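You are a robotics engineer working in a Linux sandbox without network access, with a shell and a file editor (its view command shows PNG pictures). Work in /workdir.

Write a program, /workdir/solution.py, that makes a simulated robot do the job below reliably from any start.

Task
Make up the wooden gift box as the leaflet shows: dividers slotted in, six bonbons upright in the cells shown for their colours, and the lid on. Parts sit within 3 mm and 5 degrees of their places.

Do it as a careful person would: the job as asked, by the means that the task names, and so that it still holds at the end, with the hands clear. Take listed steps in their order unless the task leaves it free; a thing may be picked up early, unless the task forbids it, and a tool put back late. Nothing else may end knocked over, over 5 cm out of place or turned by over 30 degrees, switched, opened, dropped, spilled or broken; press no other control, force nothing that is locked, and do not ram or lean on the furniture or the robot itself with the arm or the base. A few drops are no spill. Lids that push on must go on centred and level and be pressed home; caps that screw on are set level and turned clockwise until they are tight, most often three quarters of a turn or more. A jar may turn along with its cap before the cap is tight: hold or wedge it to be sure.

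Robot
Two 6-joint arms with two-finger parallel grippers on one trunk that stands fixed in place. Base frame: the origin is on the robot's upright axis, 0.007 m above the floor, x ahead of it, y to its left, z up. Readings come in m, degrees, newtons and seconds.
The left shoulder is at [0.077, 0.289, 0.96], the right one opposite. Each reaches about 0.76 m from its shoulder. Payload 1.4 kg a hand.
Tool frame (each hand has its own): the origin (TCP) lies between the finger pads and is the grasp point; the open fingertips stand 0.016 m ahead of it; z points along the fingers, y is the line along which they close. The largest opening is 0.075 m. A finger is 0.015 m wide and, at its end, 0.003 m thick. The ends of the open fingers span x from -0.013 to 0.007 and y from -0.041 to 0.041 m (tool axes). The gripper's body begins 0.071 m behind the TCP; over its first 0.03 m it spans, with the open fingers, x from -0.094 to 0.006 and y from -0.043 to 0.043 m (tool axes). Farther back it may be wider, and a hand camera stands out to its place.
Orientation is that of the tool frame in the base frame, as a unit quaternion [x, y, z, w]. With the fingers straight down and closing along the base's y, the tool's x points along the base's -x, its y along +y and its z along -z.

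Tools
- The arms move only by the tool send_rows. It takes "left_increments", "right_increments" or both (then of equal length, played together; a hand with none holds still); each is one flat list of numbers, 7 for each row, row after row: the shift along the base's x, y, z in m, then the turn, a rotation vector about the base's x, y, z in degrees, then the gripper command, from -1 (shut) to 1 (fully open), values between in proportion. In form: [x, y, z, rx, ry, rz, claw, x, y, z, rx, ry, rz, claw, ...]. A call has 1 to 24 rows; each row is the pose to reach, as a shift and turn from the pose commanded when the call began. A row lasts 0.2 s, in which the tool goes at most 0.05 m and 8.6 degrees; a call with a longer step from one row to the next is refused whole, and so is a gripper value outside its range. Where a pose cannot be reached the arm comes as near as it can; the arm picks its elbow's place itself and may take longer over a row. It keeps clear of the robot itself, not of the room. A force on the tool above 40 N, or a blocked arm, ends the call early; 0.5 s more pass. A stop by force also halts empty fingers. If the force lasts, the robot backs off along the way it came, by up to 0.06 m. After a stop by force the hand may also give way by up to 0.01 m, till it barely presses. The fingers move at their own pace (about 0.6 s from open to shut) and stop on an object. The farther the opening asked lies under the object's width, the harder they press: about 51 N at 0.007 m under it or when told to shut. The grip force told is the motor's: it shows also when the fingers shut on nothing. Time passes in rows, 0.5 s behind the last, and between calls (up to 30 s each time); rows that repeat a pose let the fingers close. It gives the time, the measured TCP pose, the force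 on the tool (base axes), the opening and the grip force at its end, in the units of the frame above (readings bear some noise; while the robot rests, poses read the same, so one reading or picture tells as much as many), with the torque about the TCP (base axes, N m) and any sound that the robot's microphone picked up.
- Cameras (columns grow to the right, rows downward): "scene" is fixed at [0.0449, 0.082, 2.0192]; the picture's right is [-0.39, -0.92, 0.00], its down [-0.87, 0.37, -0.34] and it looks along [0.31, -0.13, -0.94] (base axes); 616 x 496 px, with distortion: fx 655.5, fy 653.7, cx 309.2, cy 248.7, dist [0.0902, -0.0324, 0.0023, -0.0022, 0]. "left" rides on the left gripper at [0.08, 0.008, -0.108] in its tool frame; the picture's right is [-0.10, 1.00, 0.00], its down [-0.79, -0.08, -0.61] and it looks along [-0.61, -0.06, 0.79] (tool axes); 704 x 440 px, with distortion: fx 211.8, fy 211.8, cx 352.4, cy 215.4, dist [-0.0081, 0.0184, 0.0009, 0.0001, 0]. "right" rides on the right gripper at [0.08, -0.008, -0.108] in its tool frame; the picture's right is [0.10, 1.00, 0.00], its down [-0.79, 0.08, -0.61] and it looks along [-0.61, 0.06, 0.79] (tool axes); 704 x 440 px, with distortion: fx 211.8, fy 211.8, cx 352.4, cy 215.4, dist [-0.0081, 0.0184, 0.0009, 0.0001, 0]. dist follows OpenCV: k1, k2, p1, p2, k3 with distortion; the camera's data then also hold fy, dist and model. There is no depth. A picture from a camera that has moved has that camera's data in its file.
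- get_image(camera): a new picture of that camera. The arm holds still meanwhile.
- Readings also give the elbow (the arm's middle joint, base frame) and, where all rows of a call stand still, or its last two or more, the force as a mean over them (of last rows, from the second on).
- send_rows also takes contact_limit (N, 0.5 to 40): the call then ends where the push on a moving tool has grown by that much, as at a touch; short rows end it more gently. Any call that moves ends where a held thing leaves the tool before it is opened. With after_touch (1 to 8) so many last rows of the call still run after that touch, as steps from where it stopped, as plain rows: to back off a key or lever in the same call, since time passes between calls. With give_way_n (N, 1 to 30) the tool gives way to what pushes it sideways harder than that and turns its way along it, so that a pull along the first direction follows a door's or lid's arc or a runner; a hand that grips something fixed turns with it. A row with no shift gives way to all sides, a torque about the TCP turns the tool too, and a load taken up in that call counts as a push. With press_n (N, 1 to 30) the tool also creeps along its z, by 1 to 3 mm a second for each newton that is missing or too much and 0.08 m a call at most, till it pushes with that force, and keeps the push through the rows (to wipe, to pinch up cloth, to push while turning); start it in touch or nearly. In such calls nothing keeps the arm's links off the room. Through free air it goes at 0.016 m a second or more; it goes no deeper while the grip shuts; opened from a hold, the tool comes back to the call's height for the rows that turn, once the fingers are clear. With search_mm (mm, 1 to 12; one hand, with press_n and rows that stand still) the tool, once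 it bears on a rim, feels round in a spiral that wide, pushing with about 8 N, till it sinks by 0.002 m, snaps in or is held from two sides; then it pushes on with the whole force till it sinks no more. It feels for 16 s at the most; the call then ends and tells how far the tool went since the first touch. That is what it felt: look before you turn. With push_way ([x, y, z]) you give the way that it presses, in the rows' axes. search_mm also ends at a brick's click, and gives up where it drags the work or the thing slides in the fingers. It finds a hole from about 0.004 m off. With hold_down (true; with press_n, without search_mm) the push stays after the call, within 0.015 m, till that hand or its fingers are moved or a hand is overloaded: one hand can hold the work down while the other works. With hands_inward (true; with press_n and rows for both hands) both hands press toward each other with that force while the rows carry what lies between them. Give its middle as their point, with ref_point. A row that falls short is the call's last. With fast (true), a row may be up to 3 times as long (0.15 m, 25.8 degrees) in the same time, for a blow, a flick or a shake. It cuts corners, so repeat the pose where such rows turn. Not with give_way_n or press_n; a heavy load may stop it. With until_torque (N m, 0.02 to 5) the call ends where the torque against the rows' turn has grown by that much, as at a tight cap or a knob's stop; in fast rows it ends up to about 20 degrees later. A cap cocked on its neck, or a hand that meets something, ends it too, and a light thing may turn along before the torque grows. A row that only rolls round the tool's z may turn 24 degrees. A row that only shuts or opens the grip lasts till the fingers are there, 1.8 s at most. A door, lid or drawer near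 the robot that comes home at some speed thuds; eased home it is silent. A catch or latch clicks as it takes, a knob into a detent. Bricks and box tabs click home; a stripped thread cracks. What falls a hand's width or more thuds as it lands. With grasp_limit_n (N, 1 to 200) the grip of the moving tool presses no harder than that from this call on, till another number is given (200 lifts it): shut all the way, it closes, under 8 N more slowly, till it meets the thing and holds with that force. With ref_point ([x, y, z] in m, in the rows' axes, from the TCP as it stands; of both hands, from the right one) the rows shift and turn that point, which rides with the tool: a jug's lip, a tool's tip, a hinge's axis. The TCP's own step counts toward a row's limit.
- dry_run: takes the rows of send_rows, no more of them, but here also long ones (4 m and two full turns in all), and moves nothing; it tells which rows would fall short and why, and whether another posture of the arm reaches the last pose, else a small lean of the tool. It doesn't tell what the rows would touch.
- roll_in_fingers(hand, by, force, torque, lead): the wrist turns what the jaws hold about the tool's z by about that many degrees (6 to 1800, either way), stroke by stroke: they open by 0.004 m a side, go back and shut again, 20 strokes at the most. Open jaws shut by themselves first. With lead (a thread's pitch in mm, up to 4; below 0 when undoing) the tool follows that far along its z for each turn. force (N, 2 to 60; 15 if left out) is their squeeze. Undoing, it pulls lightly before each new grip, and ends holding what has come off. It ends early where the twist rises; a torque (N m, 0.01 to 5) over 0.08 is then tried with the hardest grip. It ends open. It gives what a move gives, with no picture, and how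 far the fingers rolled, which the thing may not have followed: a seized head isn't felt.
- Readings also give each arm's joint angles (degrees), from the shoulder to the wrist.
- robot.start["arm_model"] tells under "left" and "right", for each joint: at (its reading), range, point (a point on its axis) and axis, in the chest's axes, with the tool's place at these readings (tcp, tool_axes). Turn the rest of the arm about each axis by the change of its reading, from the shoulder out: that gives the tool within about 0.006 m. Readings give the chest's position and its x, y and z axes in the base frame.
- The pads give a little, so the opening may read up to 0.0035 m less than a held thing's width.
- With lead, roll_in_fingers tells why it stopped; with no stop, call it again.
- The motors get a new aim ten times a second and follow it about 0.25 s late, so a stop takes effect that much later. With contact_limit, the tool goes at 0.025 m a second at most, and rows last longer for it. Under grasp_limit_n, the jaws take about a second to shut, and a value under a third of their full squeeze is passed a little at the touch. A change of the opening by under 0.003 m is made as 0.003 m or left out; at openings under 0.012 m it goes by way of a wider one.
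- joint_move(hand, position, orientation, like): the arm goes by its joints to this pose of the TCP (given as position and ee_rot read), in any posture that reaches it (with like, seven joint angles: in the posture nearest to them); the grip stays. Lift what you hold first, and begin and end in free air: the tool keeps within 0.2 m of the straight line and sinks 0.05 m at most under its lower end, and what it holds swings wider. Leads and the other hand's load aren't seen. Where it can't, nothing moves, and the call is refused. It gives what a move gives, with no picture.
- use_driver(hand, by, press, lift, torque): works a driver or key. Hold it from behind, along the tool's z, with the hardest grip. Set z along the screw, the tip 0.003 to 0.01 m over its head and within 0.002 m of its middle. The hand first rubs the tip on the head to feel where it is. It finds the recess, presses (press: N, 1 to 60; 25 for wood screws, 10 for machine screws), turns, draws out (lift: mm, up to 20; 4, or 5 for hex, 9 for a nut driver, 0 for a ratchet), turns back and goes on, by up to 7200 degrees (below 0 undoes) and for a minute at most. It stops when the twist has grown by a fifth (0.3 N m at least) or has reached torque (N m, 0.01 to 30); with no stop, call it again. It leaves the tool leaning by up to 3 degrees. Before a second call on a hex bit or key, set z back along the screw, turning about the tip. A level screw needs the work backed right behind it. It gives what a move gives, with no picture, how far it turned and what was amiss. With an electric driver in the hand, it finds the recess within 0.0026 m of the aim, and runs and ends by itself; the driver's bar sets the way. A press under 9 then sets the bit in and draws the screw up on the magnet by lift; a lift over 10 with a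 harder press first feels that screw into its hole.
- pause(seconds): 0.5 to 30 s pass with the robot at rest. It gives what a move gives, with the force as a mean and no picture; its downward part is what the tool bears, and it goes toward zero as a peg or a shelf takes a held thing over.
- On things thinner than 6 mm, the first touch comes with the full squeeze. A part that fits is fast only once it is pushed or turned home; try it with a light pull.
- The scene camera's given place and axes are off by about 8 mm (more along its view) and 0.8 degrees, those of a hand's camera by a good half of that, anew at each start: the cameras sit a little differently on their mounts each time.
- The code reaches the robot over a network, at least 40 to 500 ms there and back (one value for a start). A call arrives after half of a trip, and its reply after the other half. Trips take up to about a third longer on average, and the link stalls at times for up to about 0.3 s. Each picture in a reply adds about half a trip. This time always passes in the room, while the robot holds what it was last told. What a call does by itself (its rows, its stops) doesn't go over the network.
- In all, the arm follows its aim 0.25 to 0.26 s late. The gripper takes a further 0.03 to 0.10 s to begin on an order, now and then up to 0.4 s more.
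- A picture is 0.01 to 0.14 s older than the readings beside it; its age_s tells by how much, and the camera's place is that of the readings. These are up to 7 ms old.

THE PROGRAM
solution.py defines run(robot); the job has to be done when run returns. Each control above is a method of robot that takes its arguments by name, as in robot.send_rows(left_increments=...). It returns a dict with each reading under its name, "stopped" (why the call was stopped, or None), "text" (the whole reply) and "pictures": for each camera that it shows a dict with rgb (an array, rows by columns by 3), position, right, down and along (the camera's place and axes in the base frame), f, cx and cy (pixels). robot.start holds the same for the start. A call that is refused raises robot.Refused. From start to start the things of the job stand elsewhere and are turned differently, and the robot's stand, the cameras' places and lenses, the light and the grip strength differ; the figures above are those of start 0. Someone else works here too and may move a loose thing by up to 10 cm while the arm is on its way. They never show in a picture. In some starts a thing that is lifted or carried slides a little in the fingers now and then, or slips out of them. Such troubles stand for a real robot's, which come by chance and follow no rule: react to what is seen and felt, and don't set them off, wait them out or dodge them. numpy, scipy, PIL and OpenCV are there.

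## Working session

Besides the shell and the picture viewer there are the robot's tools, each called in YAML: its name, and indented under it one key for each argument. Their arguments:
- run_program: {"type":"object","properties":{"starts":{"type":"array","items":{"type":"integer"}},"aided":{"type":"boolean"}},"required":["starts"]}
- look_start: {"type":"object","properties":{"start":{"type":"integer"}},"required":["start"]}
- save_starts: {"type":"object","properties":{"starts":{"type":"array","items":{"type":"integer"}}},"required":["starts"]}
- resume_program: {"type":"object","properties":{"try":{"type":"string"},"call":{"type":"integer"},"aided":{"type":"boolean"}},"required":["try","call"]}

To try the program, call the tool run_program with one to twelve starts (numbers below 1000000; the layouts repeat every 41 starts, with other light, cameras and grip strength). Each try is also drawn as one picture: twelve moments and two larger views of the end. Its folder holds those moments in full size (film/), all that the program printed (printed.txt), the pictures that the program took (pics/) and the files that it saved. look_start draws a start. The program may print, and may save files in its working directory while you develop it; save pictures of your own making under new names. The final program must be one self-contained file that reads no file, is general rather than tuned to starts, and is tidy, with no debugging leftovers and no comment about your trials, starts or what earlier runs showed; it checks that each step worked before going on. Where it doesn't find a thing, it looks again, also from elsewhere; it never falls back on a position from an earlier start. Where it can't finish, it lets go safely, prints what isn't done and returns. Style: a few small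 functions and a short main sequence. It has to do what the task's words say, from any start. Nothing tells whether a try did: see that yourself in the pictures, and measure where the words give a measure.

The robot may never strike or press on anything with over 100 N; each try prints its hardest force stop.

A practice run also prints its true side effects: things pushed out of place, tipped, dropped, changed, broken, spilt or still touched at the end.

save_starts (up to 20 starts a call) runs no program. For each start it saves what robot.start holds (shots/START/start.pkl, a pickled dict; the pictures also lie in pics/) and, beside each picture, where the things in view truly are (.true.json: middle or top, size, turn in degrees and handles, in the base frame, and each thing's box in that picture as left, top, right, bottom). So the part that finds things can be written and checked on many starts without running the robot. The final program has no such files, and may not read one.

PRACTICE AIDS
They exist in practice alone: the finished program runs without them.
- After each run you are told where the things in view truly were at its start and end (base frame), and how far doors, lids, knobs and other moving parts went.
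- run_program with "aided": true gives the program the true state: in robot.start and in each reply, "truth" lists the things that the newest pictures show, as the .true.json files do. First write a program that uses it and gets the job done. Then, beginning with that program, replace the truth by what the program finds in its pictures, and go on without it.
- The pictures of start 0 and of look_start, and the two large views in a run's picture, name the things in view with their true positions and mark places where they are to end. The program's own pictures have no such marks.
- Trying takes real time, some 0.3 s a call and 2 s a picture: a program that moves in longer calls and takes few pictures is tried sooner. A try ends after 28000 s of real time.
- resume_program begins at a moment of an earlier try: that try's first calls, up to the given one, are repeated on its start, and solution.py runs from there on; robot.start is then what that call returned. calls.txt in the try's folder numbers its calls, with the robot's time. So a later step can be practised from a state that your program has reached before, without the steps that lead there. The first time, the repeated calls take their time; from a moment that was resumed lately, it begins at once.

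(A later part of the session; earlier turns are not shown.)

run_program:
  starts: [174,181,183,187,199,202,203,204]
  aided: true

```text
start 174: the program ran to its end; ended at 1139 s after 517 calls; force stops 0; side effects: none; picture: runs/036_start174/film.png
truly, at the start (base frame, m): wooden gift box middle [0.455, 0.096, 0.77], turned -180.0 degrees; long divider middle [0.475, 0.307, 0.771], turned 2.0 degrees; short divider middle [0.476, 0.267, 0.771], turned 2.0 degrees; short divider middle [0.478, 0.227, 0.771], turned 2.0 degrees; brown bonbon middle [0.382, -0.107, 0.766], turned 82.0 degrees; purple bonbon middle [0.439, -0.115, 0.766], turned 82.0 degrees; green bonbon middle [0.431, -0.173, 0.766], turned 82.0 degrees; orange bonbon middle [0.496, -0.123, 0.766], turned 82.0 degrees; pink bonbon middle [0.489, -0.181, 0.766], turned 82.0 degrees; white bonbon middle [0.546, -0.189, 0.766], turned 82.0 degrees; gift box lid middle [0.605, 0.228, 0.764], turned -97.0 degrees; yellow bonbon middle [0.374, -0.165, 0.766], turned 82.0 degrees; slat rack middle [0.476, 0.267, 0.759], turned -88.0 degrees; bonbon dish middle [0.464, -0.148, 0.754], turned -98.0 degrees
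truly, at the end (base frame, m): wooden gift box middle [0.453, 0.114, 0.77], turned 179.0 degrees; gift box lid middle [0.454, 0.114, 0.798], turned 179.0 degrees; slat rack middle [0.476, 0.268, 0.759], turned -87.0 degrees; yellow bonbon middle [0.374, -0.165, 0.766], turned 82.0 degrees; bonbon dish middle [0.464, -0.148, 0.754], turned -98.0 degrees; blue bonbon middle [0.554, -0.131, 0.766], turned 82.0 degrees
s not where it was
Trying again: the fingers do not get down to the short divider
END calls 517 pics 173 t 1138.4 cpu 27

start 181: the program ran to its end; ended at 898 s after 341 calls; force stops 0; side effects: none; picture: runs/036_start181/film.png
truly, at the start (base frame, m): wooden gift box middle [0.434, 0.017, 0.758], turned 86.0 degrees; long divider middle [0.403, 0.206, 0.759], turned -17.0 degrees; short divider middle [0.391, 0.168, 0.759], turned -17.0 degrees; short divider middle [0.379, 0.13, 0.759], turned -17.0 degrees; brown bonbon middle [0.45, -0.184, 0.755], turned 90.0 degrees; purple bonbon middle [0.508, -0.184, 0.755], turned 90.0 degrees; green bonbon middle [0.508, -0.242, 0.755], turned 90.0 degrees; orange bonbon middle [0.566, -0.184, 0.755], turned 90.0 degrees; pink bonbon middle [0.566, -0.242, 0.755], turned 90.0 degrees; white bonbon middle [0.624, -0.242, 0.755], turned 90.0 degrees; gift box lid middle [0.6, 0.214, 0.753], turned 174.0 degrees; slat rack middle [0.391, 0.168, 0.747], turned -107.0 degrees; yellow bonbon middle [0.45, -0.242, 0.755], turned 90.0 degrees; bonbon dish middle [0.537, -0.213, 0.742], turned -90.0 degrees
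truly, at the end (base frame, m): wooden gift box middle [0.425, 0.025, 0.758], turned 87.0 degrees; gift box lid middle [0.425, 0.025, 0.786], turned 87.0 degrees; yellow bonbon middle [0.45, -0.242, 0.755], turned 90.0 degrees; slat rack middle [0.391, 0.167, 0.747], turned -108.0 degrees; bonbon dish middle [0.537, -0.213, 0.742], turned -90.0 degrees; blue bonbon middle [0.624, -0.184, 0.755], turned 90.0 degrees
END calls 341 pics 108 t 897.9 cpu 25

start 183: the program ran to its end; ended at 893 s after 381 calls; force stops 0; side effects: none; picture: runs/036_start183/film.png
truly, at the start (base frame, m): wooden gift box middle [0.491, 0.078, 0.769], turned 168.0 degrees; long divider middle [0.432, 0.345, 0.77], turned 16.0 degrees; short divider middle [0.443, 0.307, 0.77], turned 16.0 degrees; short divider middle [0.454, 0.268, 0.77], turned 16.0 degrees; brown bonbon middle [0.43, -0.052, 0.765], turned 89.0 degrees; purple bonbon middle [0.488, -0.053, 0.765], turned 89.0 degrees; green bonbon middle [0.487, -0.111, 0.765], turned 89.0 degrees; orange bonbon middle [0.546, -0.054, 0.765], turned 89.0 degrees; pink bonbon middle [0.545, -0.112, 0.765], turned 89.0 degrees; white bonbon middle [0.603, -0.114, 0.765], turned 89.0 degrees; gift box lid middle [0.603, 0.3, 0.763], turned -128.0 degrees; slat rack middle [0.443, 0.307, 0.758], turned -74.0 degrees; yellow bonbon middle [0.429, -0.11, 0.765], turned 89.0 degrees
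truly, at the end (base frame, m): wooden gift box middle [0.486, 0.088, 0.769], turned 167.0 degrees; gift box lid middle [0.486, 0.087, 0.797], turned 167.0 degrees; slat rack middle [0.444, 0.307, 0.758], turned -74.0 degrees; yellow bonbon middle [0.429, -0.11, 0.765], turned 89.0 degrees
Trying again: the long divider has slid in the fingers
END calls 381 pics 123 t 892.5 cpu 22

start 187: the program ran to its end; ended at 820 s after 337 calls; force stops 0; side effects: none; picture: runs/036_start187/film.png
truly, at the start (base frame, m): wooden gift box middle [0.307, 0.037, 0.769], turned 96.0 degrees; long divider middle [0.309, 0.276, 0.77], turned 4.0 degrees; short divider middle [0.312, 0.236, 0.77], turned 4.0 degrees; short divider middle [0.314, 0.197, 0.77], turned 4.0 degrees; brown bonbon middle [0.363, -0.125, 0.766], turned 97.0 degrees; purple bonbon middle [0.42, -0.118, 0.766], turned 97.0 degrees; green bonbon middle [0.427, -0.175, 0.766], turned 97.0 degrees; orange bonbon middle [0.478, -0.111, 0.766], turned 97.0 degrees; pink bonbon middle [0.485, -0.168, 0.766], turned 97.0 degrees; white bonbon middle [0.542, -0.161, 0.766], turned 97.0 degrees; gift box lid middle [0.495, 0.096, 0.764], turned -97.0 degrees; yellow bonbon middle [0.37, -0.182, 0.766], turned 97.0 degrees; bonbon dish middle [0.452, -0.143, 0.753], turned -83.0 degrees; slat rack middle [0.312, 0.236, 0.758], turned -86.0 degrees; blue bonbon middle [0.535, -0.104, 0.766], turned 97.0 degrees
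truly, at the end (base frame, m): wooden gift box middle [0.296, 0.042, 0.769], turned 96.0 degrees; gift box lid middle [0.296, 0.042, 0.797], turned -84.0 degrees; slat rack middle [0.312, 0.236, 0.758], turned -85.0 degrees; yellow bonbon middle [0.37, -0.182, 0.766], turned 97.0 degrees; bonbon dish middle [0.452, -0.143, 0.753], turned -83.0 degrees; price rail middle [0.58, 0.628, 0.775], turned 3.0 degrees; cross brace middle [0.577, 0.674, 0.781], turned 3.0 degrees; blue bonbon middle [0.535, -0.104, 0.766], turned 97.0 degrees; header sign middle [0.575, 0.72, 0.794], turned 3.0 degrees
END calls 337 pics 106 t 820.1 cpu 28

start 199: the program ran to its end; ended at 801 s after 375 calls; force stops 0; side effects: none; picture: runs/036_start199/film.png
truly, at the start (base frame, m): wooden gift box middle [0.348, -0.023, 0.754], turned -166.0 degrees; long divider middle [0.46, 0.276, 0.755], turned 16.0 degrees; short divider middle [0.471, 0.238, 0.755], turned 16.0 degrees; short divider middle [0.482, 0.2, 0.755], turned 16.0 degrees; brown bonbon middle [0.444, -0.151, 0.75], turned 95.0 degrees; purple bonbon middle [0.501, -0.146, 0.75], turned 95.0 degrees; green bonbon middle [0.507, -0.204, 0.75], turned 95.0 degrees; orange bonbon middle [0.559, -0.141, 0.75], turned 95.0 degrees; pink bonbon middle [0.564, -0.198, 0.75], turned 95.0 degrees; white bonbon middle [0.622, -0.193, 0.75], turned 95.0 degrees; gift box lid middle [0.539, 0.081, 0.748], turned -154.0 degrees; slat rack middle [0.471, 0.238, 0.743], turned -74.0 degrees; yellow bonbon middle [0.449, -0.209, 0.75], turned 95.0 degrees; price rail middle [0.633, 0.558, 0.76], turned 4.0 degrees
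truly, at the end (base frame, m): wooden gift box middle [0.342, -0.017, 0.754], turned -167.0 degrees; gift box lid middle [0.341, -0.017, 0.782], turned -167.0 degrees; yellow bonbon middle [0.449, -0.209, 0.75], turned 95.0 degrees; slat rack middle [0.471, 0.239, 0.743], turned -74.0 degrees; bonbon dish middle [0.533, -0.172, 0.738], turned -85.0 degrees; price rail middle [0.633, 0.558, 0.76], turned 4.0 degrees; cross brace middle [0.63, 0.604, 0.766], turned 4.0 degrees
END calls 375 pics 123 t 800.9 cpu 25

start 202: the program ran to its end; ended at 829 s after 397 calls; force stops 0; side effects: none; picture: runs/036_start202/film.png
truly, at the start (base frame, m): wooden gift box middle [0.509, 0.053, 0.76], turned -160.0 degrees; long divider middle [0.349, 0.197, 0.761], turned 1.0 degrees; short divider middle [0.35, 0.157, 0.761], turned 1.0 degrees; short divider middle [0.351, 0.117, 0.761], turned 1.0 degrees; brown bonbon middle [0.322, -0.172, 0.757], turned 96.0 degrees; purple bonbon middle [0.379, -0.166, 0.757], turned 96.0 degrees; green bonbon middle [0.386, -0.223, 0.757], turned 96.0 degrees; orange bonbon middle [0.437, -0.159, 0.757], turned 96.0 degrees; pink bonbon middle [0.443, -0.217, 0.757], turned 96.0 degrees; white bonbon middle [0.501, -0.21, 0.757], turned 96.0 degrees; gift box lid middle [0.528, 0.221, 0.755], turned -102.0 degrees; slat rack middle [0.35, 0.157, 0.749], turned -89.0 degrees; yellow bonbon middle [0.328, -0.23, 0.757], turned 96.0 degrees; bonbon dish middle [0.411, -0.191, 0.744], turned -84.0 degrees; blue bonbon middle [0.494, -0.153, 0.757], turned 96.0 degrees
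truly, at the end (base frame, m): wooden gift box middle [0.5, 0.059, 0.76], turned -160.0 degrees; gift box lid middle [0.5, 0.059, 0.788], turned -160.0 degrees; yellow bonbon middle [0.328, -0.23, 0.757], turned 96.0 degrees; bonbon dish middle [0.411, -0.191, 0.744], turned -84.0 degrees; slat rack middle [0.35, 0.156, 0.749], turned -88.0 degrees; blue bonbon middle [0.494, -0.153, 0.757], turned 96.0 degrees; price rail middle [0.636, 0.526, 0.766], turned 1.0 degrees; cross brace middle [0.635, 0.572, 0.772], turned 1.0 degrees; header sign middle [0.634, 0.618, 0.785], turned 1.0 degrees; board rack middle [0.634, 0.618, 0.752], turned -89.0 degrees
END calls 397 pics 128 t 828.9 cpu 24

start 203: the program ran to its end; ended at 698 s after 339 calls; force stops 0; side effects: none; picture: runs/036_start203/film.png
truly, at the start (base frame, m): wooden gift box middle [0.498, 0.079, 0.751], turned -25.0 degrees; long divider middle [0.475, 0.323, 0.752], turned -34.0 degrees; short divider middle [0.453, 0.289, 0.752], turned -34.0 degrees; short divider middle [0.431, 0.256, 0.752], turned -34.0 degrees; brown bonbon middle [0.367, -0.102, 0.748], turned 83.0 degrees; purple bonbon middle [0.425, -0.109, 0.748], turned 83.0 degrees; green bonbon middle [0.418, -0.166, 0.748], turned 83.0 degrees; orange bonbon middle [0.482, -0.116, 0.748], turned 83.0 degrees; pink bonbon middle [0.475, -0.173, 0.748], turned 83.0 degrees; white bonbon middle [0.533, -0.18, 0.748], turned 83.0 degrees; gift box lid middle [0.614, 0.287, 0.746], turned -100.0 degrees; slat rack middle [0.453, 0.289, 0.74], turned -124.0 degrees; yellow bonbon middle [0.36, -0.16, 0.748], turned 83.0 degrees; bonbon dish middle [0.45, -0.141, 0.735], turned -97.0 degrees
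truly, at the end (base frame, m): wooden gift box middle [0.499, 0.094, 0.751], turned -25.0 degrees; gift box lid middle [0.498, 0.094, 0.779], turned -25.0 degrees; slat rack middle [0.454, 0.29, 0.74], turned -124.0 degrees; yellow bonbon middle [0.36, -0.16, 0.748], turned 83.0 degrees; bonbon dish middle [0.45, -0.141, 0.735], turned -97.0 degrees; blue bonbon middle [0.54, -0.123, 0.748], turned 83.0 degrees
END calls 339 pics 110 t 697.6 cpu 19

start 204: the program ran to its end; ended at 1345 s after 627 calls; force stops 0; side effects: none; picture: runs/036_start204/film.png
truly, at the start (base frame, m): wooden gift box middle [0.533, 0.038, 0.762], turned 178.0 degrees; long divider middle [0.426, 0.208, 0.763], turned 4.0 degrees; short divider middle [0.429, 0.168, 0.763], turned 4.0 degrees; short divider middle [0.432, 0.128, 0.763], turned 4.0 degrees; brown bonbon middle [0.417, -0.206, 0.758], turned 92.0 degrees; purple bonbon middle [0.475, -0.205, 0.758], turned 92.0 degrees; green bonbon middle [0.476, -0.263, 0.758], turned 92.0 degrees; orange bonbon middle [0.533, -0.203, 0.758], turned 92.0 degrees; pink bonbon middle [0.534, -0.261, 0.758], turned 92.0 degrees; white bonbon middle [0.592, -0.26, 0.758], turned 92.0 degrees; gift box lid middle [0.605, 0.238, 0.756], turned -57.0 degrees; slat rack middle [0.429, 0.168, 0.751], turned -86.0 degrees; yellow bonbon middle [0.418, -0.264, 0.758], turned 92.0 degrees; bonbon dish middle [0.505, -0.233, 0.746], turned -88.0 degrees
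truly, at the end (base frame, m): wooden gift box middle [0.384, 0.023, 0.762], turned 96.0 degrees; gift box lid middle [0.383, 0.023, 0.789], turned -84.0 degrees; yellow bonbon middle [0.418, -0.264, 0.758], turned 92.0 degrees; slat rack middle [0.43, 0.168, 0.751], turned -86.0 degrees; bonbon dish middle [0.505, -0.233, 0.746], turned -88.0 degrees; blue bonbon middle [0.591, -0.202, 0.758], turned 92.0 degrees; price rail middle [0.715, 0.541, 0.768], turned 2.0 degrees
END calls 627 pics 199 t 1345.2 cpu 32
```

```bash
cd /workdir; cat > dev/r <<'E'
#!/bin/sh
cd /workdir; dev/b $1 | sed -E 's/(lo|sh)[0-9]+ 0\.[0-9](\/[0-9.]+)?; //g; s/[a-z]{2}[0-9]+ [01]\.[0-9](\/[01]\.[0-9])?; /./g'
E
chmod +x dev/r; dev/r 036; dev/y 036; python3 dev/t57.py 036
```

```text
036_start174 gr139 1.7/2.3; .!pink is not where it was#174; ..wh262 2.4/2.5; .pu315 1.9/2.5; sh321 5.7/0.2; sh356 6.0/0.9; !fingers do not get down to short#364; ...or401 4.0/4.4; or432 1.3/2.1; wh436 5.7/6.0; .pu465 2.1/1.7; ...pi478 1.8/2.6; or480 1.3/2.1; ..li514 0.7/1.0
036_start181 ....wh250 2.1/1.9; .....wh309 2.0/1.9; .li338 0.5/0.0
036_start183 !long has slid in fingers#36; gr151 2.8/3.1; gr177 2.1/1.6; .....gr344 2.2/1.7; .....li379 0.1/1.0
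036_start187 gr127 2.2/2.4; gr157 1.4/2.0; br183 1.0/2.1; ....gr294 1.4/2.0; br296 2.0/2.1; ....li334 0.5/0.0
036_start199 .br161 2.4/2.3; ....pu287 2.2/3.2; .......li372 0.8/1.0
036_start202 gr143 2.2/2.2; gr178 1.8/2.0; br212 1.7/2.1; ....gr351 1.8/2.0; br353 1.6/2.1; ....li395 0.9/0.0
036_start203 .br169 1.5/2.5; .....br302 1.6/2.7; ....li336 0.3/1.0
036_start204 CARRY box [515 40 -1] [380 10 89]; ..pi200 2.5/2.2; pi236 10.8/9.6; ...pu356 2.5/2.3; pu389 2.7/0.9; pu414 1.7/2.0; sh418 4.8/0.5; gr456 2.6/3.4; .br500 2.7/2.9; .pi535 3.7/3.7; ..........li624 0.9/1.0
036_start174 0.0 2.0 2.2 1.6 1.8 1.8 2.5 1.8 | #258 short+ 0.0>-2.0 #258 short- 0.0>2.0 #278 short+ -2.0>-10.0 #278 short- 2.0>11.0 #353 white 1.5>4.7 #364 orange 0.8>3.5 #393 white 3.6>6.3 #514 white 1.1>2.5
036_start181 0.0 0.0 0.5 1.4 0.3 1.3 1.8 2.0 |
036_start183 0.0 1.0 2.5 1.1 1.2 1.2 1.3 1.2 |
036_start187 0.0 0.0 1.0 0.8 1.4 1.4 0.9 1.0 |
036_start199 0.0 0.0 2.1 1.1 0.7 0.3 1.5 1.2 |
036_start202 0.0 0.0 1.3 1.3 1.2 2.8 1.3 1.1 |
036_start203 0.0 0.0 2.0 1.7 1.8 1.2 1.6 0.6 | #247 white 1.5>2.8
036_start204 0.0 -1.0 1.0 1.5 0.6 2.0 1.4 1.6 | #173 short+ 0.0>2.0 #234 short+ 2.0>-11.0 #234 green 0.2>2.3 #234 pink 0.4>9.6 #436 brown 1.7>2.9 #448 pink 1.4>4.2
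tilt z tip w0 w1 wall div sum boxmove neigh dx dy
[18.5  1.9 11.  28.1 31.1  1.5  1.3  2.7  0.2  0.1  0.2  0.3] [5.9 1.5 1.4 0.4 0.5 0.6 0.8 1.1 0.9 0.4 1.3 0.7]
036_start174 252 white [20.   1.5  8.6 28.3 32.1  0.7 -0.3  0.4  0.   0.   1.   2. ]
036_start204 228 pink [15.   0.5 10.4 28.4 32.   1.2 -0.3  0.9  7.3  2.4  9.3  2.8]
036_start202 134 green [30.   2.5  9.  27.8 30.7  1.6  0.2  1.8  1.4  0.  -0.3  2.2]
green 12 [20.   2.6 10.4 28.1 31.1  1.3  1.1  2.5  0.1  0.   0.2  0.4] [2.  1.6 0.4 0.7 0.7]
brown 10 [15.5  1.4 11.  28.  31.2  1.7  1.4  3.1  0.   0.  -0.1  0.4] [1.  1.7 0.4 0.6 0.7]
pink 11 [19.1  2.1 11.2 28.1 31.1  1.5  1.1  2.6  0.8  0.4  0.8  0.4] [1.4 1.2 0.4 2.7 0.8]
orange 9 [20.6  1.7 11.3 28.  31.   1.2  1.3  2.4  0.1  0.3  0.1  0.1] [0.9 0.9 0.4 0.5 0.4]
white 10 [20.   2.4 10.9 28.  31.1  1.5  1.8  3.2  0.   0.   0.2  0.4] [1.2 1.4 0.4 0.4 0.8]
purple 11 [15.9  1.3 11.3 28.1 31.   1.6  0.9  2.5  0.   0.1 -0.  -0.1] [1.2 1.3 0.5 0.4 0.5]
```

```bash
cd /workdir && wc -l src/*.py && cat src/g_steps.py
```

```text
   86 src/a_geom.py
  168 src/b_shapes.py
  241 src/c_vision.py
  174 src/d_arm.py
   76 src/e_things.py
  163 src/f_bench.py
  414 src/g_steps.py
   32 src/h_main.py
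 1354 total

# ---------------------------------------------------------------------------------- handling

ROUGHLY = (2.5, 2.5, 3, 3, 3, 3)
CLOSELY = (1.5, 1.3, 1.5, 2, 2, 1.5)
EXACTLY = (0.9, 0.9, 1.8, 2, 1.5, 0.8)


# How far a thing may be found to have shifted and turned in the fingers.
PLAY = {"box": (0.15, 0.2, 1, 0.5, 2, 0.5), "divider": (1.5, 0.2, 0.01, 0.5, 0.01, 0.5),
        "lid": (0.15, 0.2, 1, 0.5, 2, 0.5), "bonbon": (0.15, 0.2, 1, 0.01, 0.01, 0.01)}


def check_grasp(hand, view):
    """See that the thing is still in the fingers, and note if it has slid in them."""
    thing, before = hand.held, hand.tool @ hand.grasp
    if not hand.is_gripping():
        raise Trouble(f"the {thing.name} is not in the hand")
    with suppress(Trouble):
        frame, quality = fit(view, thing.shape, before, PLAY[thing.kind], pivot=hand.hold.spot)
        points, pixels, _ = view.project(thing.shape, frame)
        if quality > 0.55 and norm(view.pixels(before, points) - pixels, axis=1).max() > 1:
            hand.grasp = inv(hand.tool) @ frame
    if thing.kind == "divider" and abs((inv(before) @ hand.tool @ hand.grasp)[0, 3]) > 1.2:
        raise Trouble(f"the {thing.name} has slid in the fingers")


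def observe(bench, hand, goal):
    """Look at the goal, and at what the hand brings to the box."""
    view, before = hand.look(), goal.pose
    if not bench.find(bench.unobstructed(view, hand), goal) or norm(offsets_of(inv(before) @ goal.pose)) > 25:
        raise Trouble(f"the {goal.name} is not where it was")
    if hand.held and goal is bench.box:
        check_grasp(hand, bench.inside(view, hand.held, hand.tool @ hand.grasp))
    return view


def steer(bench, hand, goal, offset, tolerance):
    """Bring what the hand holds, or is about to hold, to this offset from the goal."""
    for lenience in (1, 1, 1.2, 1.4, 1.7, 2, 2):
        before = goal.pose
        hand.settle(before @ offset @ inv(hand.grasp))
        ray = unit(observe(bench, hand, goal).eye(goal.pose))
        if goal.round and not goal.home:    # only its width tells how far off it is: pool the looks
            goal.place(goal.pose @ pose(ray * dot(ray, (inv(goal.pose) @ before)[:3, 3]) / 2))
        error = offsets_of(inv(goal.pose @ offset) @ hand.tool @ hand.grasp)
        if (abs(error) / tolerance).max() < lenience:
            return
        if error[2] > 5.5:
            break
    raise Trouble(f"the hand does not come into line with the {goal.name}")


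def lead(bench, hand, *offsets, step=5, sway=0):
    """Take the held part through these offsets from the box."""
    hand.glide(*[bench.box.pose @ offset @ inv(hand.grasp) for offset in offsets], step=step, sway=sway)


def sink(bench, hand, *offsets, **manner):
    """Lead the held part down through these offsets, and see that nothing has held it up."""
    lead(bench, hand, *offsets, **manner)
    view = observe(bench, hand, bench.box)
    height = (inv(bench.box.pose) @ hand.tool @ hand.grasp)[2, 3]
    if height > max(offsets[-1][2, 3] + 4, hand.held.seat[2, 3] + 2.5):
        raise Trouble(f"the {hand.held.name} is caught")
    return view


def pick(bench, thing, plan):
    """Take hold of the thing as planned and lift it a little."""
    hand, hold, boxed = plan.hand, plan.hold, thing.home is bench.box
    hand.hold, hand.grasp = hold, inv(hold.tool)
    above = shift(z=36 if boxed else 24) @ plan.facing @ hold.tool
    hand.spread = SNUG if boxed and thing.round else hold.width + (8 if boxed else 16)
    hand.grip(hand.spread)
    bench.go(hand, thing.pose @ above)
    observe(bench, hand, thing)
    hand.glide(thing.pose @ above)
    steer(bench, hand, thing, shift(z=14 * boxed) @ plan.facing, EXACTLY if boxed else CLOSELY)
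    if boxed:
        hand.glide(thing.pose @ plan.facing @ hold.tool, step=3)
        observe(bench, hand, thing)
        if (inv(thing.pose) @ hand.tool @ hand.grasp)[2, 3] > 3.5:
            raise Trouble(f"the fingers do not get down to the {thing.name}")
    if thing.round:
        hand.pinch()
    else:
        hand.grip(0)
    if not hand.is_gripping():
        hand.grip(hand.spread, GENTLY)
        raise Trouble(f"the fingers have missed the {thing.name}")
    error = offsets_of(inv(hand.tool @ hand.grasp @ hold.spot) @ thing.pose @ plan.facing @ hold.spot)
    hand.grasp = hand.grasp @ hold.spot @ displaced(error * [1, 0, 1, 0, 1, 0]) @ inv(hold.spot)
    hand.held, hand.taken_at = thing, hand.tool
    thing.place(thing.pose)
    bench.shape_rack()
    hand.glide(shift(z=16) @ hand.tool, step=6)


def release(hand, opening):
    """Open the fingers this wide, or a little wider if so small a step does not move them."""
    before = hand.opening
    for extra in (0, 0.4, 0.8, 1.2, 2, 3):
        hand.grip(opening + extra, GENTLY if hand.held.round else 200)
        if hand.opening > before + 1 and hand.squeeze < 0.5:
            break
    hand.grip(opening + extra)
    hand.held = None


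def let_go(hand):
    release(hand, hand.spread)
    hand.glide(shift(z=45) @ hand.tool)


def comes_free(bench, hand):
    """Draw the hand up out of the box, and go down again if the box has come along."""
    low = hand.tool
    hand.glide(shift(z=45) @ low)
    if bench.find(bench.unobstructed(hand.look(), hand), bench.box):
        return True
    hand.glide(low, step=5)
    return False


def slanted(seat, corner, inward, height, rise=0):
    """A pose over the seat in which one corner hangs lower than the next ones, by this rise."""
    sides = np.sign([*corner, 0])
    x, y = (np.degrees(rise / 2 / reach) if reach else 0 for reach in corner)
    return seat @ pose(height * UP - inward * sides) @ turn(-y, x, about=(*corner, 0))


def square_up(bench, hand):
    """Stand the held divider on top of the rack, which straightens it, and see how it is held."""
    rack, shape, spot = bench.rack, hand.held.shape, hand.hold.spot
    locate(bench, rack)
    stand = max((shift(-26, 0, RACK_TOP) @ turn(z=angle) @ shift(x=-spot[0, 3]) for angle in (90, -90)),
                key=lambda stand: slack(hand.side, rack.pose @ stand @ hand.hold.tool))
    hand.grasp = inv(hand.hold.tool)
    bench.go(hand, rack.pose @ shift(z=25) @ stand @ hand.hold.tool)
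    steer(bench, hand, rack, shift(z=20) @ stand, ROUGHLY)
    hand.glide(rack.pose @ stand @ hand.hold.tool, step=4)
    hand.press(16)
    observe(bench, hand, rack)
    frame = levelled(inv(rack.pose) @ hand.tool @ inv(hand.hold.tool))
    frame = rack.pose @ shift(z=RACK_TOP - frame[2, 3]) @ frame
    view, slips = hand.look(), np.arange(-15, 15, 0.5)
    wood = sample(view.colour("slat"), view.pixels(frame, grid(slips + shape.blocks[0, 0, 0], [0], [0])))
    frame = frame @ shift(x=slips[np.cumsum(wood).argmin()])
    hand.grasp = inv(hand.tool) @ fit(view, shape, frame, (2, 0.3, 0.1, 0.5, 0.1, 0.5), (3, 2, 1.5))[0]


def notch_shift(view, frame):
    """How far from its place the long divider's near notch is seen, as a dark line across it."""
    shifts = np.arange(-8, 4.1, 0.25)
    light = sample(view.tones[..., 0], view.pixels(frame, grid(shifts - CELL_X / 2, [0], [SLAT - 1.2])))
    return shifts[np.argmin(light - blurred(light, 10).ravel())]


def insert_long(bench, hand, seat):
    """Dip one end into its groove and draw it to the groove's back, so that the other end fits."""
    at = partial(slanted, shift(z=RIM - FLOOR) @ seat, (-LONG, 0))
    steer(bench, hand, bench.box, at(1.4, 4, 10), EXACTLY)
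    sink(bench, hand, at(1.4, -3.5, 10), at(-3, -4, 10), step=1, sway=1)
    view = sink(bench, hand, at(-2.5, -14, 10), step=0.7, sway=1.2)
    if abs(notch_shift(view, hand.tool @ hand.grasp)) > 2.2:
        raise Trouble("the long divider has turned in the fingers")
    sink(bench, hand, at(0, -17), shift(z=-2.5) @ seat, step=2.5)
    let_go(hand)


def insert_short(bench, hand, seat):
    """Slip the divider between the walls end first, then set its notch over the long one's."""
    at = partial(slanted, shift(z=RIM - FLOOR) @ seat, (-SHORT, 0))
    steer(bench, hand, bench.box, at(5, 5, 12), ROUGHLY)
    sink(bench, hand, at(5, -6, 12), at(-3, -6, 12), at(-7, -6, 6), at(-7, -8), step=3)
    steer(bench, hand, bench.box, shift(z=SLAT + 4) @ seat, (2, 0.9, 2.5, 2, 2, 1))
    sink(bench, hand, shift(z=10) @ seat, step=1.2, sway=1.2)
    sink(bench, hand, shift(z=-2.5) @ seat, step=3)
    let_go(hand)


def insert_bonbon(bench, hand, seat):
    """Lower the bonbon into the middle of its cell."""
    bonbon = hand.held
    steer(bench, hand, bench.box, shift(z=22) @ seat, (2.5, 1.3, 3, 3, 3, 3))
    steer(bench, hand, bench.box, shift(z=2.4) @ seat, (0.7, 0.6, 1.2, 3, 3, 3))
    release(hand, SNUG - 0.4)
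    if not comes_free(bench, hand):
        hand.close_on(bonbon)
        hand.held = bonbon
        raise Trouble("the box has come up with the fingers")


def insert_lid(bench, hand, seat):
    """Dip one corner of the lid's plug into the box, draw it into the corner, and press it home."""
    at = partial(slanted, shift(z=PLUG) @ seat, (-64, -43))
    steer(bench, hand, bench.box, at(3.5, 4, 9), CLOSELY)
    lead(bench, hand, at(3.5, -4, 9), at(-2, -4.5, 9), at(-4, -6.5), step=2.5)
    hand.press(20)
    let_go(hand)


# ------------------------------------------------------------------------------------- steps

def free_places(bench, *movable):
    """Places for the box or its lid once these things are moved, and how tight each one is."""
    spots = patches(bench.table)

    def cells(frames, points):
        return (moved(frames, points) - spots[0, 0])[..., 1::-1] / PATCH

    for thing in movable:
        bench.bare |= (abs(moved(inv(thing.pose), spots)[..., :2]) < (82, 60)).all(-1) & (bench.top > 0)
    free = np.uint8(bench.bare)
    for thing in [bench.box, bench.rack] + bench.parts:
        if (thing.home or thing) not in movable:
            cv2.fillConvexPoly(free, cv2.convexHull(np.int32(cells(thing.pose, thing.shape.points).round())), 0)
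    room = PATCH * cv2.distanceTransform(free, cv2.DIST_L2, 5)
    middles = spots[::2, ::2][room[::2, ::2] > 55]
    places = np.concatenate([pose(middles) @ turn(z=angle) for angle in range(0, 360, 15)])
    gaps = sample(room, cells(places, dots(ring(72, 50, 0)))).min(1)
    return places[gaps > 14], np.maximum(35 - gaps[gaps > 14], 0) / 4


def filling_costs(bench, places):
    return sum(least_costs(bench.hands, part, places @ part.seat) * (0.3 if part.round else 1)
               for part in bench.parts if not part.done)


def best_place(bench, *movable):
    """The free place at which the box is filled most easily, and what that costs."""
    places, costs = free_places(bench, *movable)
    carrying = least_costs(bench.hands, bench.box, places)
    costs += filling_costs(bench, places) + np.where(carrying < 100, 3 + carrying / 10, np.inf)
    costs += norm((places - bench.box.pose)[:, :2, 3], axis=1) / 200
    return min(zip(costs, places), key=lambda choice: choice[0], default=(np.inf, None))


def carry(bench, thing, place):
    """Set the box or the lid down at another place on the table."""
    locate(bench, thing)
    plan = best_plan(bench.hands, thing, place)
    hand = plan.hand
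    if not hand.held:
        pick(bench, thing, plan)
        hand.grasp = hand.grasp @ inv(plan.facing)
        hand.hold = plan.hold._replace(spot=plan.facing @ plan.hold.spot, tool=plan.facing @ plan.hold.tool)
    place = place @ best_plan(bench.hands, thing, place).way
    bench.go(hand, shift(z=14) @ place @ inv(hand.grasp))
    check_grasp(hand, hand.look())
    hand.glide(shift(z=-1) @ place @ inv(hand.grasp), step=3)
    thing.place(place)
    let_go(hand)
    observe(bench, hand, thing)


def make_room(bench):
    """Set the box where the hands can fill it; on a crowded table the lid makes way for it."""
    box, lid = bench.box, bench.parts[-1]
    for thing in [box] + bench.parts:
        locate(bench, thing)
    staying = filling_costs(bench, np.array([box.pose]))[0]
    moving, place = best_place(bench, box)
    swapping, lid_place = best_place(bench, box, lid)
    if swapping + 10 < min(staying, moving):
        places, costs = free_places(bench, lid)
        costs += least_costs(bench.hands, lid, places) + 100 * (norm((places - lid_place)[:, :2, 3], axis=1) < 185)
        if costs.min(initial=100) < 100:
            persist(carry, bench, lid, places[costs.argmin()])
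            moving, place = best_place(bench, box)
    if moving < staying:
        persist(carry, bench, box, place)


def looks_into(bench, hand, cell):
    """Views of a place in the box from several sides, as nearly from above as the arms allow."""
    tilts, yaws = grid(range(0, 41, 5), range(0, 360, 15)).T
    tools = np.array([cell @ turn(z=yaw) @ turn(y=-tilt) for tilt, yaw in zip(tilts, yaws)])
    tools = tools @ DOWN @ shift(-50, 0, -72)
    off_picture = (inv(tools) @ bench.box.pose)[:, 0, 3]
    costs = np.array([strain(one, tools) + tilts / 10 + off_picture / 60 + (one is not hand) for one in bench.hands])
    for _ in range(3):
        which, best = np.unravel_index(costs.argmin(), costs.shape)
        bench.go(bench.hands[which], tools[best])
        yield observe(bench, bench.hands[which], bench.box)
        costs[:, abs(wrapped(yaws - yaws[best])) < 40] += 5


def looks_at_lid(bench, hand, seat):
    for height in (45, 65, 85):
        bench.go(hand, shift(z=height) @ seat @ hand.hold.tool)
        yield hand.look()


def check_divider(bench, divider, view, seat):
    """How far a divider is seen to be askew; its top is lighter and redder than what lies beside it."""
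    box, angles = bench.box, np.arange(-16, 16.1, 0.5)
    points = grid(np.linspace(-0.9, 0.9, 40) * divider.shape.blocks[0, 1, 0], [0, -3.2, 3.2], [SLAT])
    pixels = view.pixels(box.pose @ seat @ [turn(z=angle) for angle in angles], points)
    glow = (sample(view.tones, pixels) @ [0.5, 1, 0]).reshape(len(angles), -1, 3)
    ridge = np.clip(glow @ [1, -0.5, -0.5], -0.3, 0.3).mean(1)
    if ridge.max() < 0.04:
        return None
    divider.place(box.pose @ seat @ turn(z=angles[ridge.argmax()] / 2), box)
    return 0.6 * abs(angles[ridge.argmax()])


def check_bonbon(bench, bonbon, view, seat):
    """How far from the middle of its cell a bonbon is seen to stand."""
    box = bench.box
    view = bench.inside(view, bonbon, box.pose @ seat)
    guesses = box.pose @ seat @ pose(grid([0, -4, 4], [0, -4, 4], [0]))
    frame, _ = best_match(view, bonbon.shape, guesses, (3, 3, 3, 0.01, 0.01, 0.01))
    if frame is None:
        return None
    spot, eye = (inv(box.pose @ seat) @ frame)[:3, 3], view.eye(frame) - 15 * UP
    x, y, _ = spot - eye * spot[2] / eye[2]
    if abs(y) > abs(x):     # if it has to be taken again, then from the sides where there is room
        seat, x, y = seat @ turn(z=90), y, -x
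    bonbon.place(box.pose @ seat @ shift(x, np.clip(y, -0.7, 0.7)), box)
    return np.hypot(x, y)


def check_lid(bench, lid, view, seat):
    """How far the lid is seen to stand proud or to slope."""
    seat = bench.box.pose @ seat
    frame, _ = best_match(view, LID, [seat], (3, 3, 3, 2, 2, 2))
    if frame is None:
        return None
    lid.place(frame)
    return max((inv(seat) @ frame)[2, 3], lean(inv(seat) @ frame))


def misfit(bench, part):
    """How far a part that has been put in is seen to be from its seat, in mm or degrees."""
    locate(bench, bench.box)
    hand, seat = part.plan.hand, part.seat @ part.plan.way
    for view in (looks_at_lid if part.shape is LID else looks_into)(bench, hand, bench.box.pose @ seat):
        error = part.check(bench, part, view, seat)
        if error is not None:
            return error
    part.place(bench.box.pose @ part.seat)
    part.lost = True
    return np.inf


def put_in(bench, part):
    """Fetch the part, unless a hand holds it already, set it into its seat and check it there."""
    locate(bench, bench.box)
    locate(bench, part)
    if least_costs(bench.hands, part, [bench.box.pose @ part.seat]) >= 100:
        make_room(bench)
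    plan = best_plan(bench.hands, part, bench.box.pose @ part.seat)
    hand, seat = plan.hand, part.seat @ plan.way
    if not hand.held:
        pick(bench, part, plan)
    elif part.kind == "divider":
        square_up(bench, hand)
    bench.go(hand, bench.box.pose @ shift(z=RIM + 14 - seat[2, 3]) @ seat @ inv(hand.grasp))
    observe(bench, hand, bench.box)
    part.insert(bench, hand, seat)
    part.plan = plan


def back_off(bench):
    """Lift the hands clear of everything, and note if one has lost what it held."""
    for hand in bench.hands:
        with suppress(Trouble):
            part, spot = hand.held, (inv(bench.box.pose) @ hand.tool @ hand.grasp)[:3, 3]
            if part in bench.parts and (abs(spot) < (72, 50, RIM)).all() and not comes_free(bench, hand):
                release(hand, hand.hold.width + 2.5)
                raise Impossible(f"the {part.name} is stuck in the box")
            if hand.tool[2, 3] < bench.table + 75:
                hand.glide(shift(z=bench.table + 80 - hand.tool[2, 3]) @ hand.tool, step=6)
        if hand.held:
            hand.close_on(hand.held)
            if not hand.is_gripping():
                hand.held.lost, hand.held = True, None


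def persist(step, bench, *arguments):
    """Do the step, backing off and trying again when it goes wrong."""
    for _ in range(8):
        try:
            return step(bench, *arguments)
        except (Trouble, bench.robot.Refused) as trouble:
            print("Trying again:", trouble)
            back_off(bench)
    raise Impossible("a step went wrong too often")


def install(bench, part):
    """Put the part in, and again until it is seen to sit well; tells whether it had to be handled."""
    for tries, allowed in enumerate((2.5, 2.1, 2.3, 2.5, 2.7, 2.9)):
        if tries:
            persist(put_in, bench, part)
        part.done = part.plan is not None and persist(misfit, bench, part) < allowed
        if part.done:
            return tries > 0
    raise Impossible(f"the {part.name} will not sit in its place")


def stand_clear(bench):
    """Set down what a hand may still hold where it came from, and take both hands away."""
    for hand in bench.hands:
        with suppress(Trouble, bench.robot.Refused):
            if hand.held:
                bench.go(hand, shift(z=10) @ hand.taken_at)
                hand.press(5)
                let_go(hand)
            hand.travel(station(hand, PARKED), bench.table + 110)
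```

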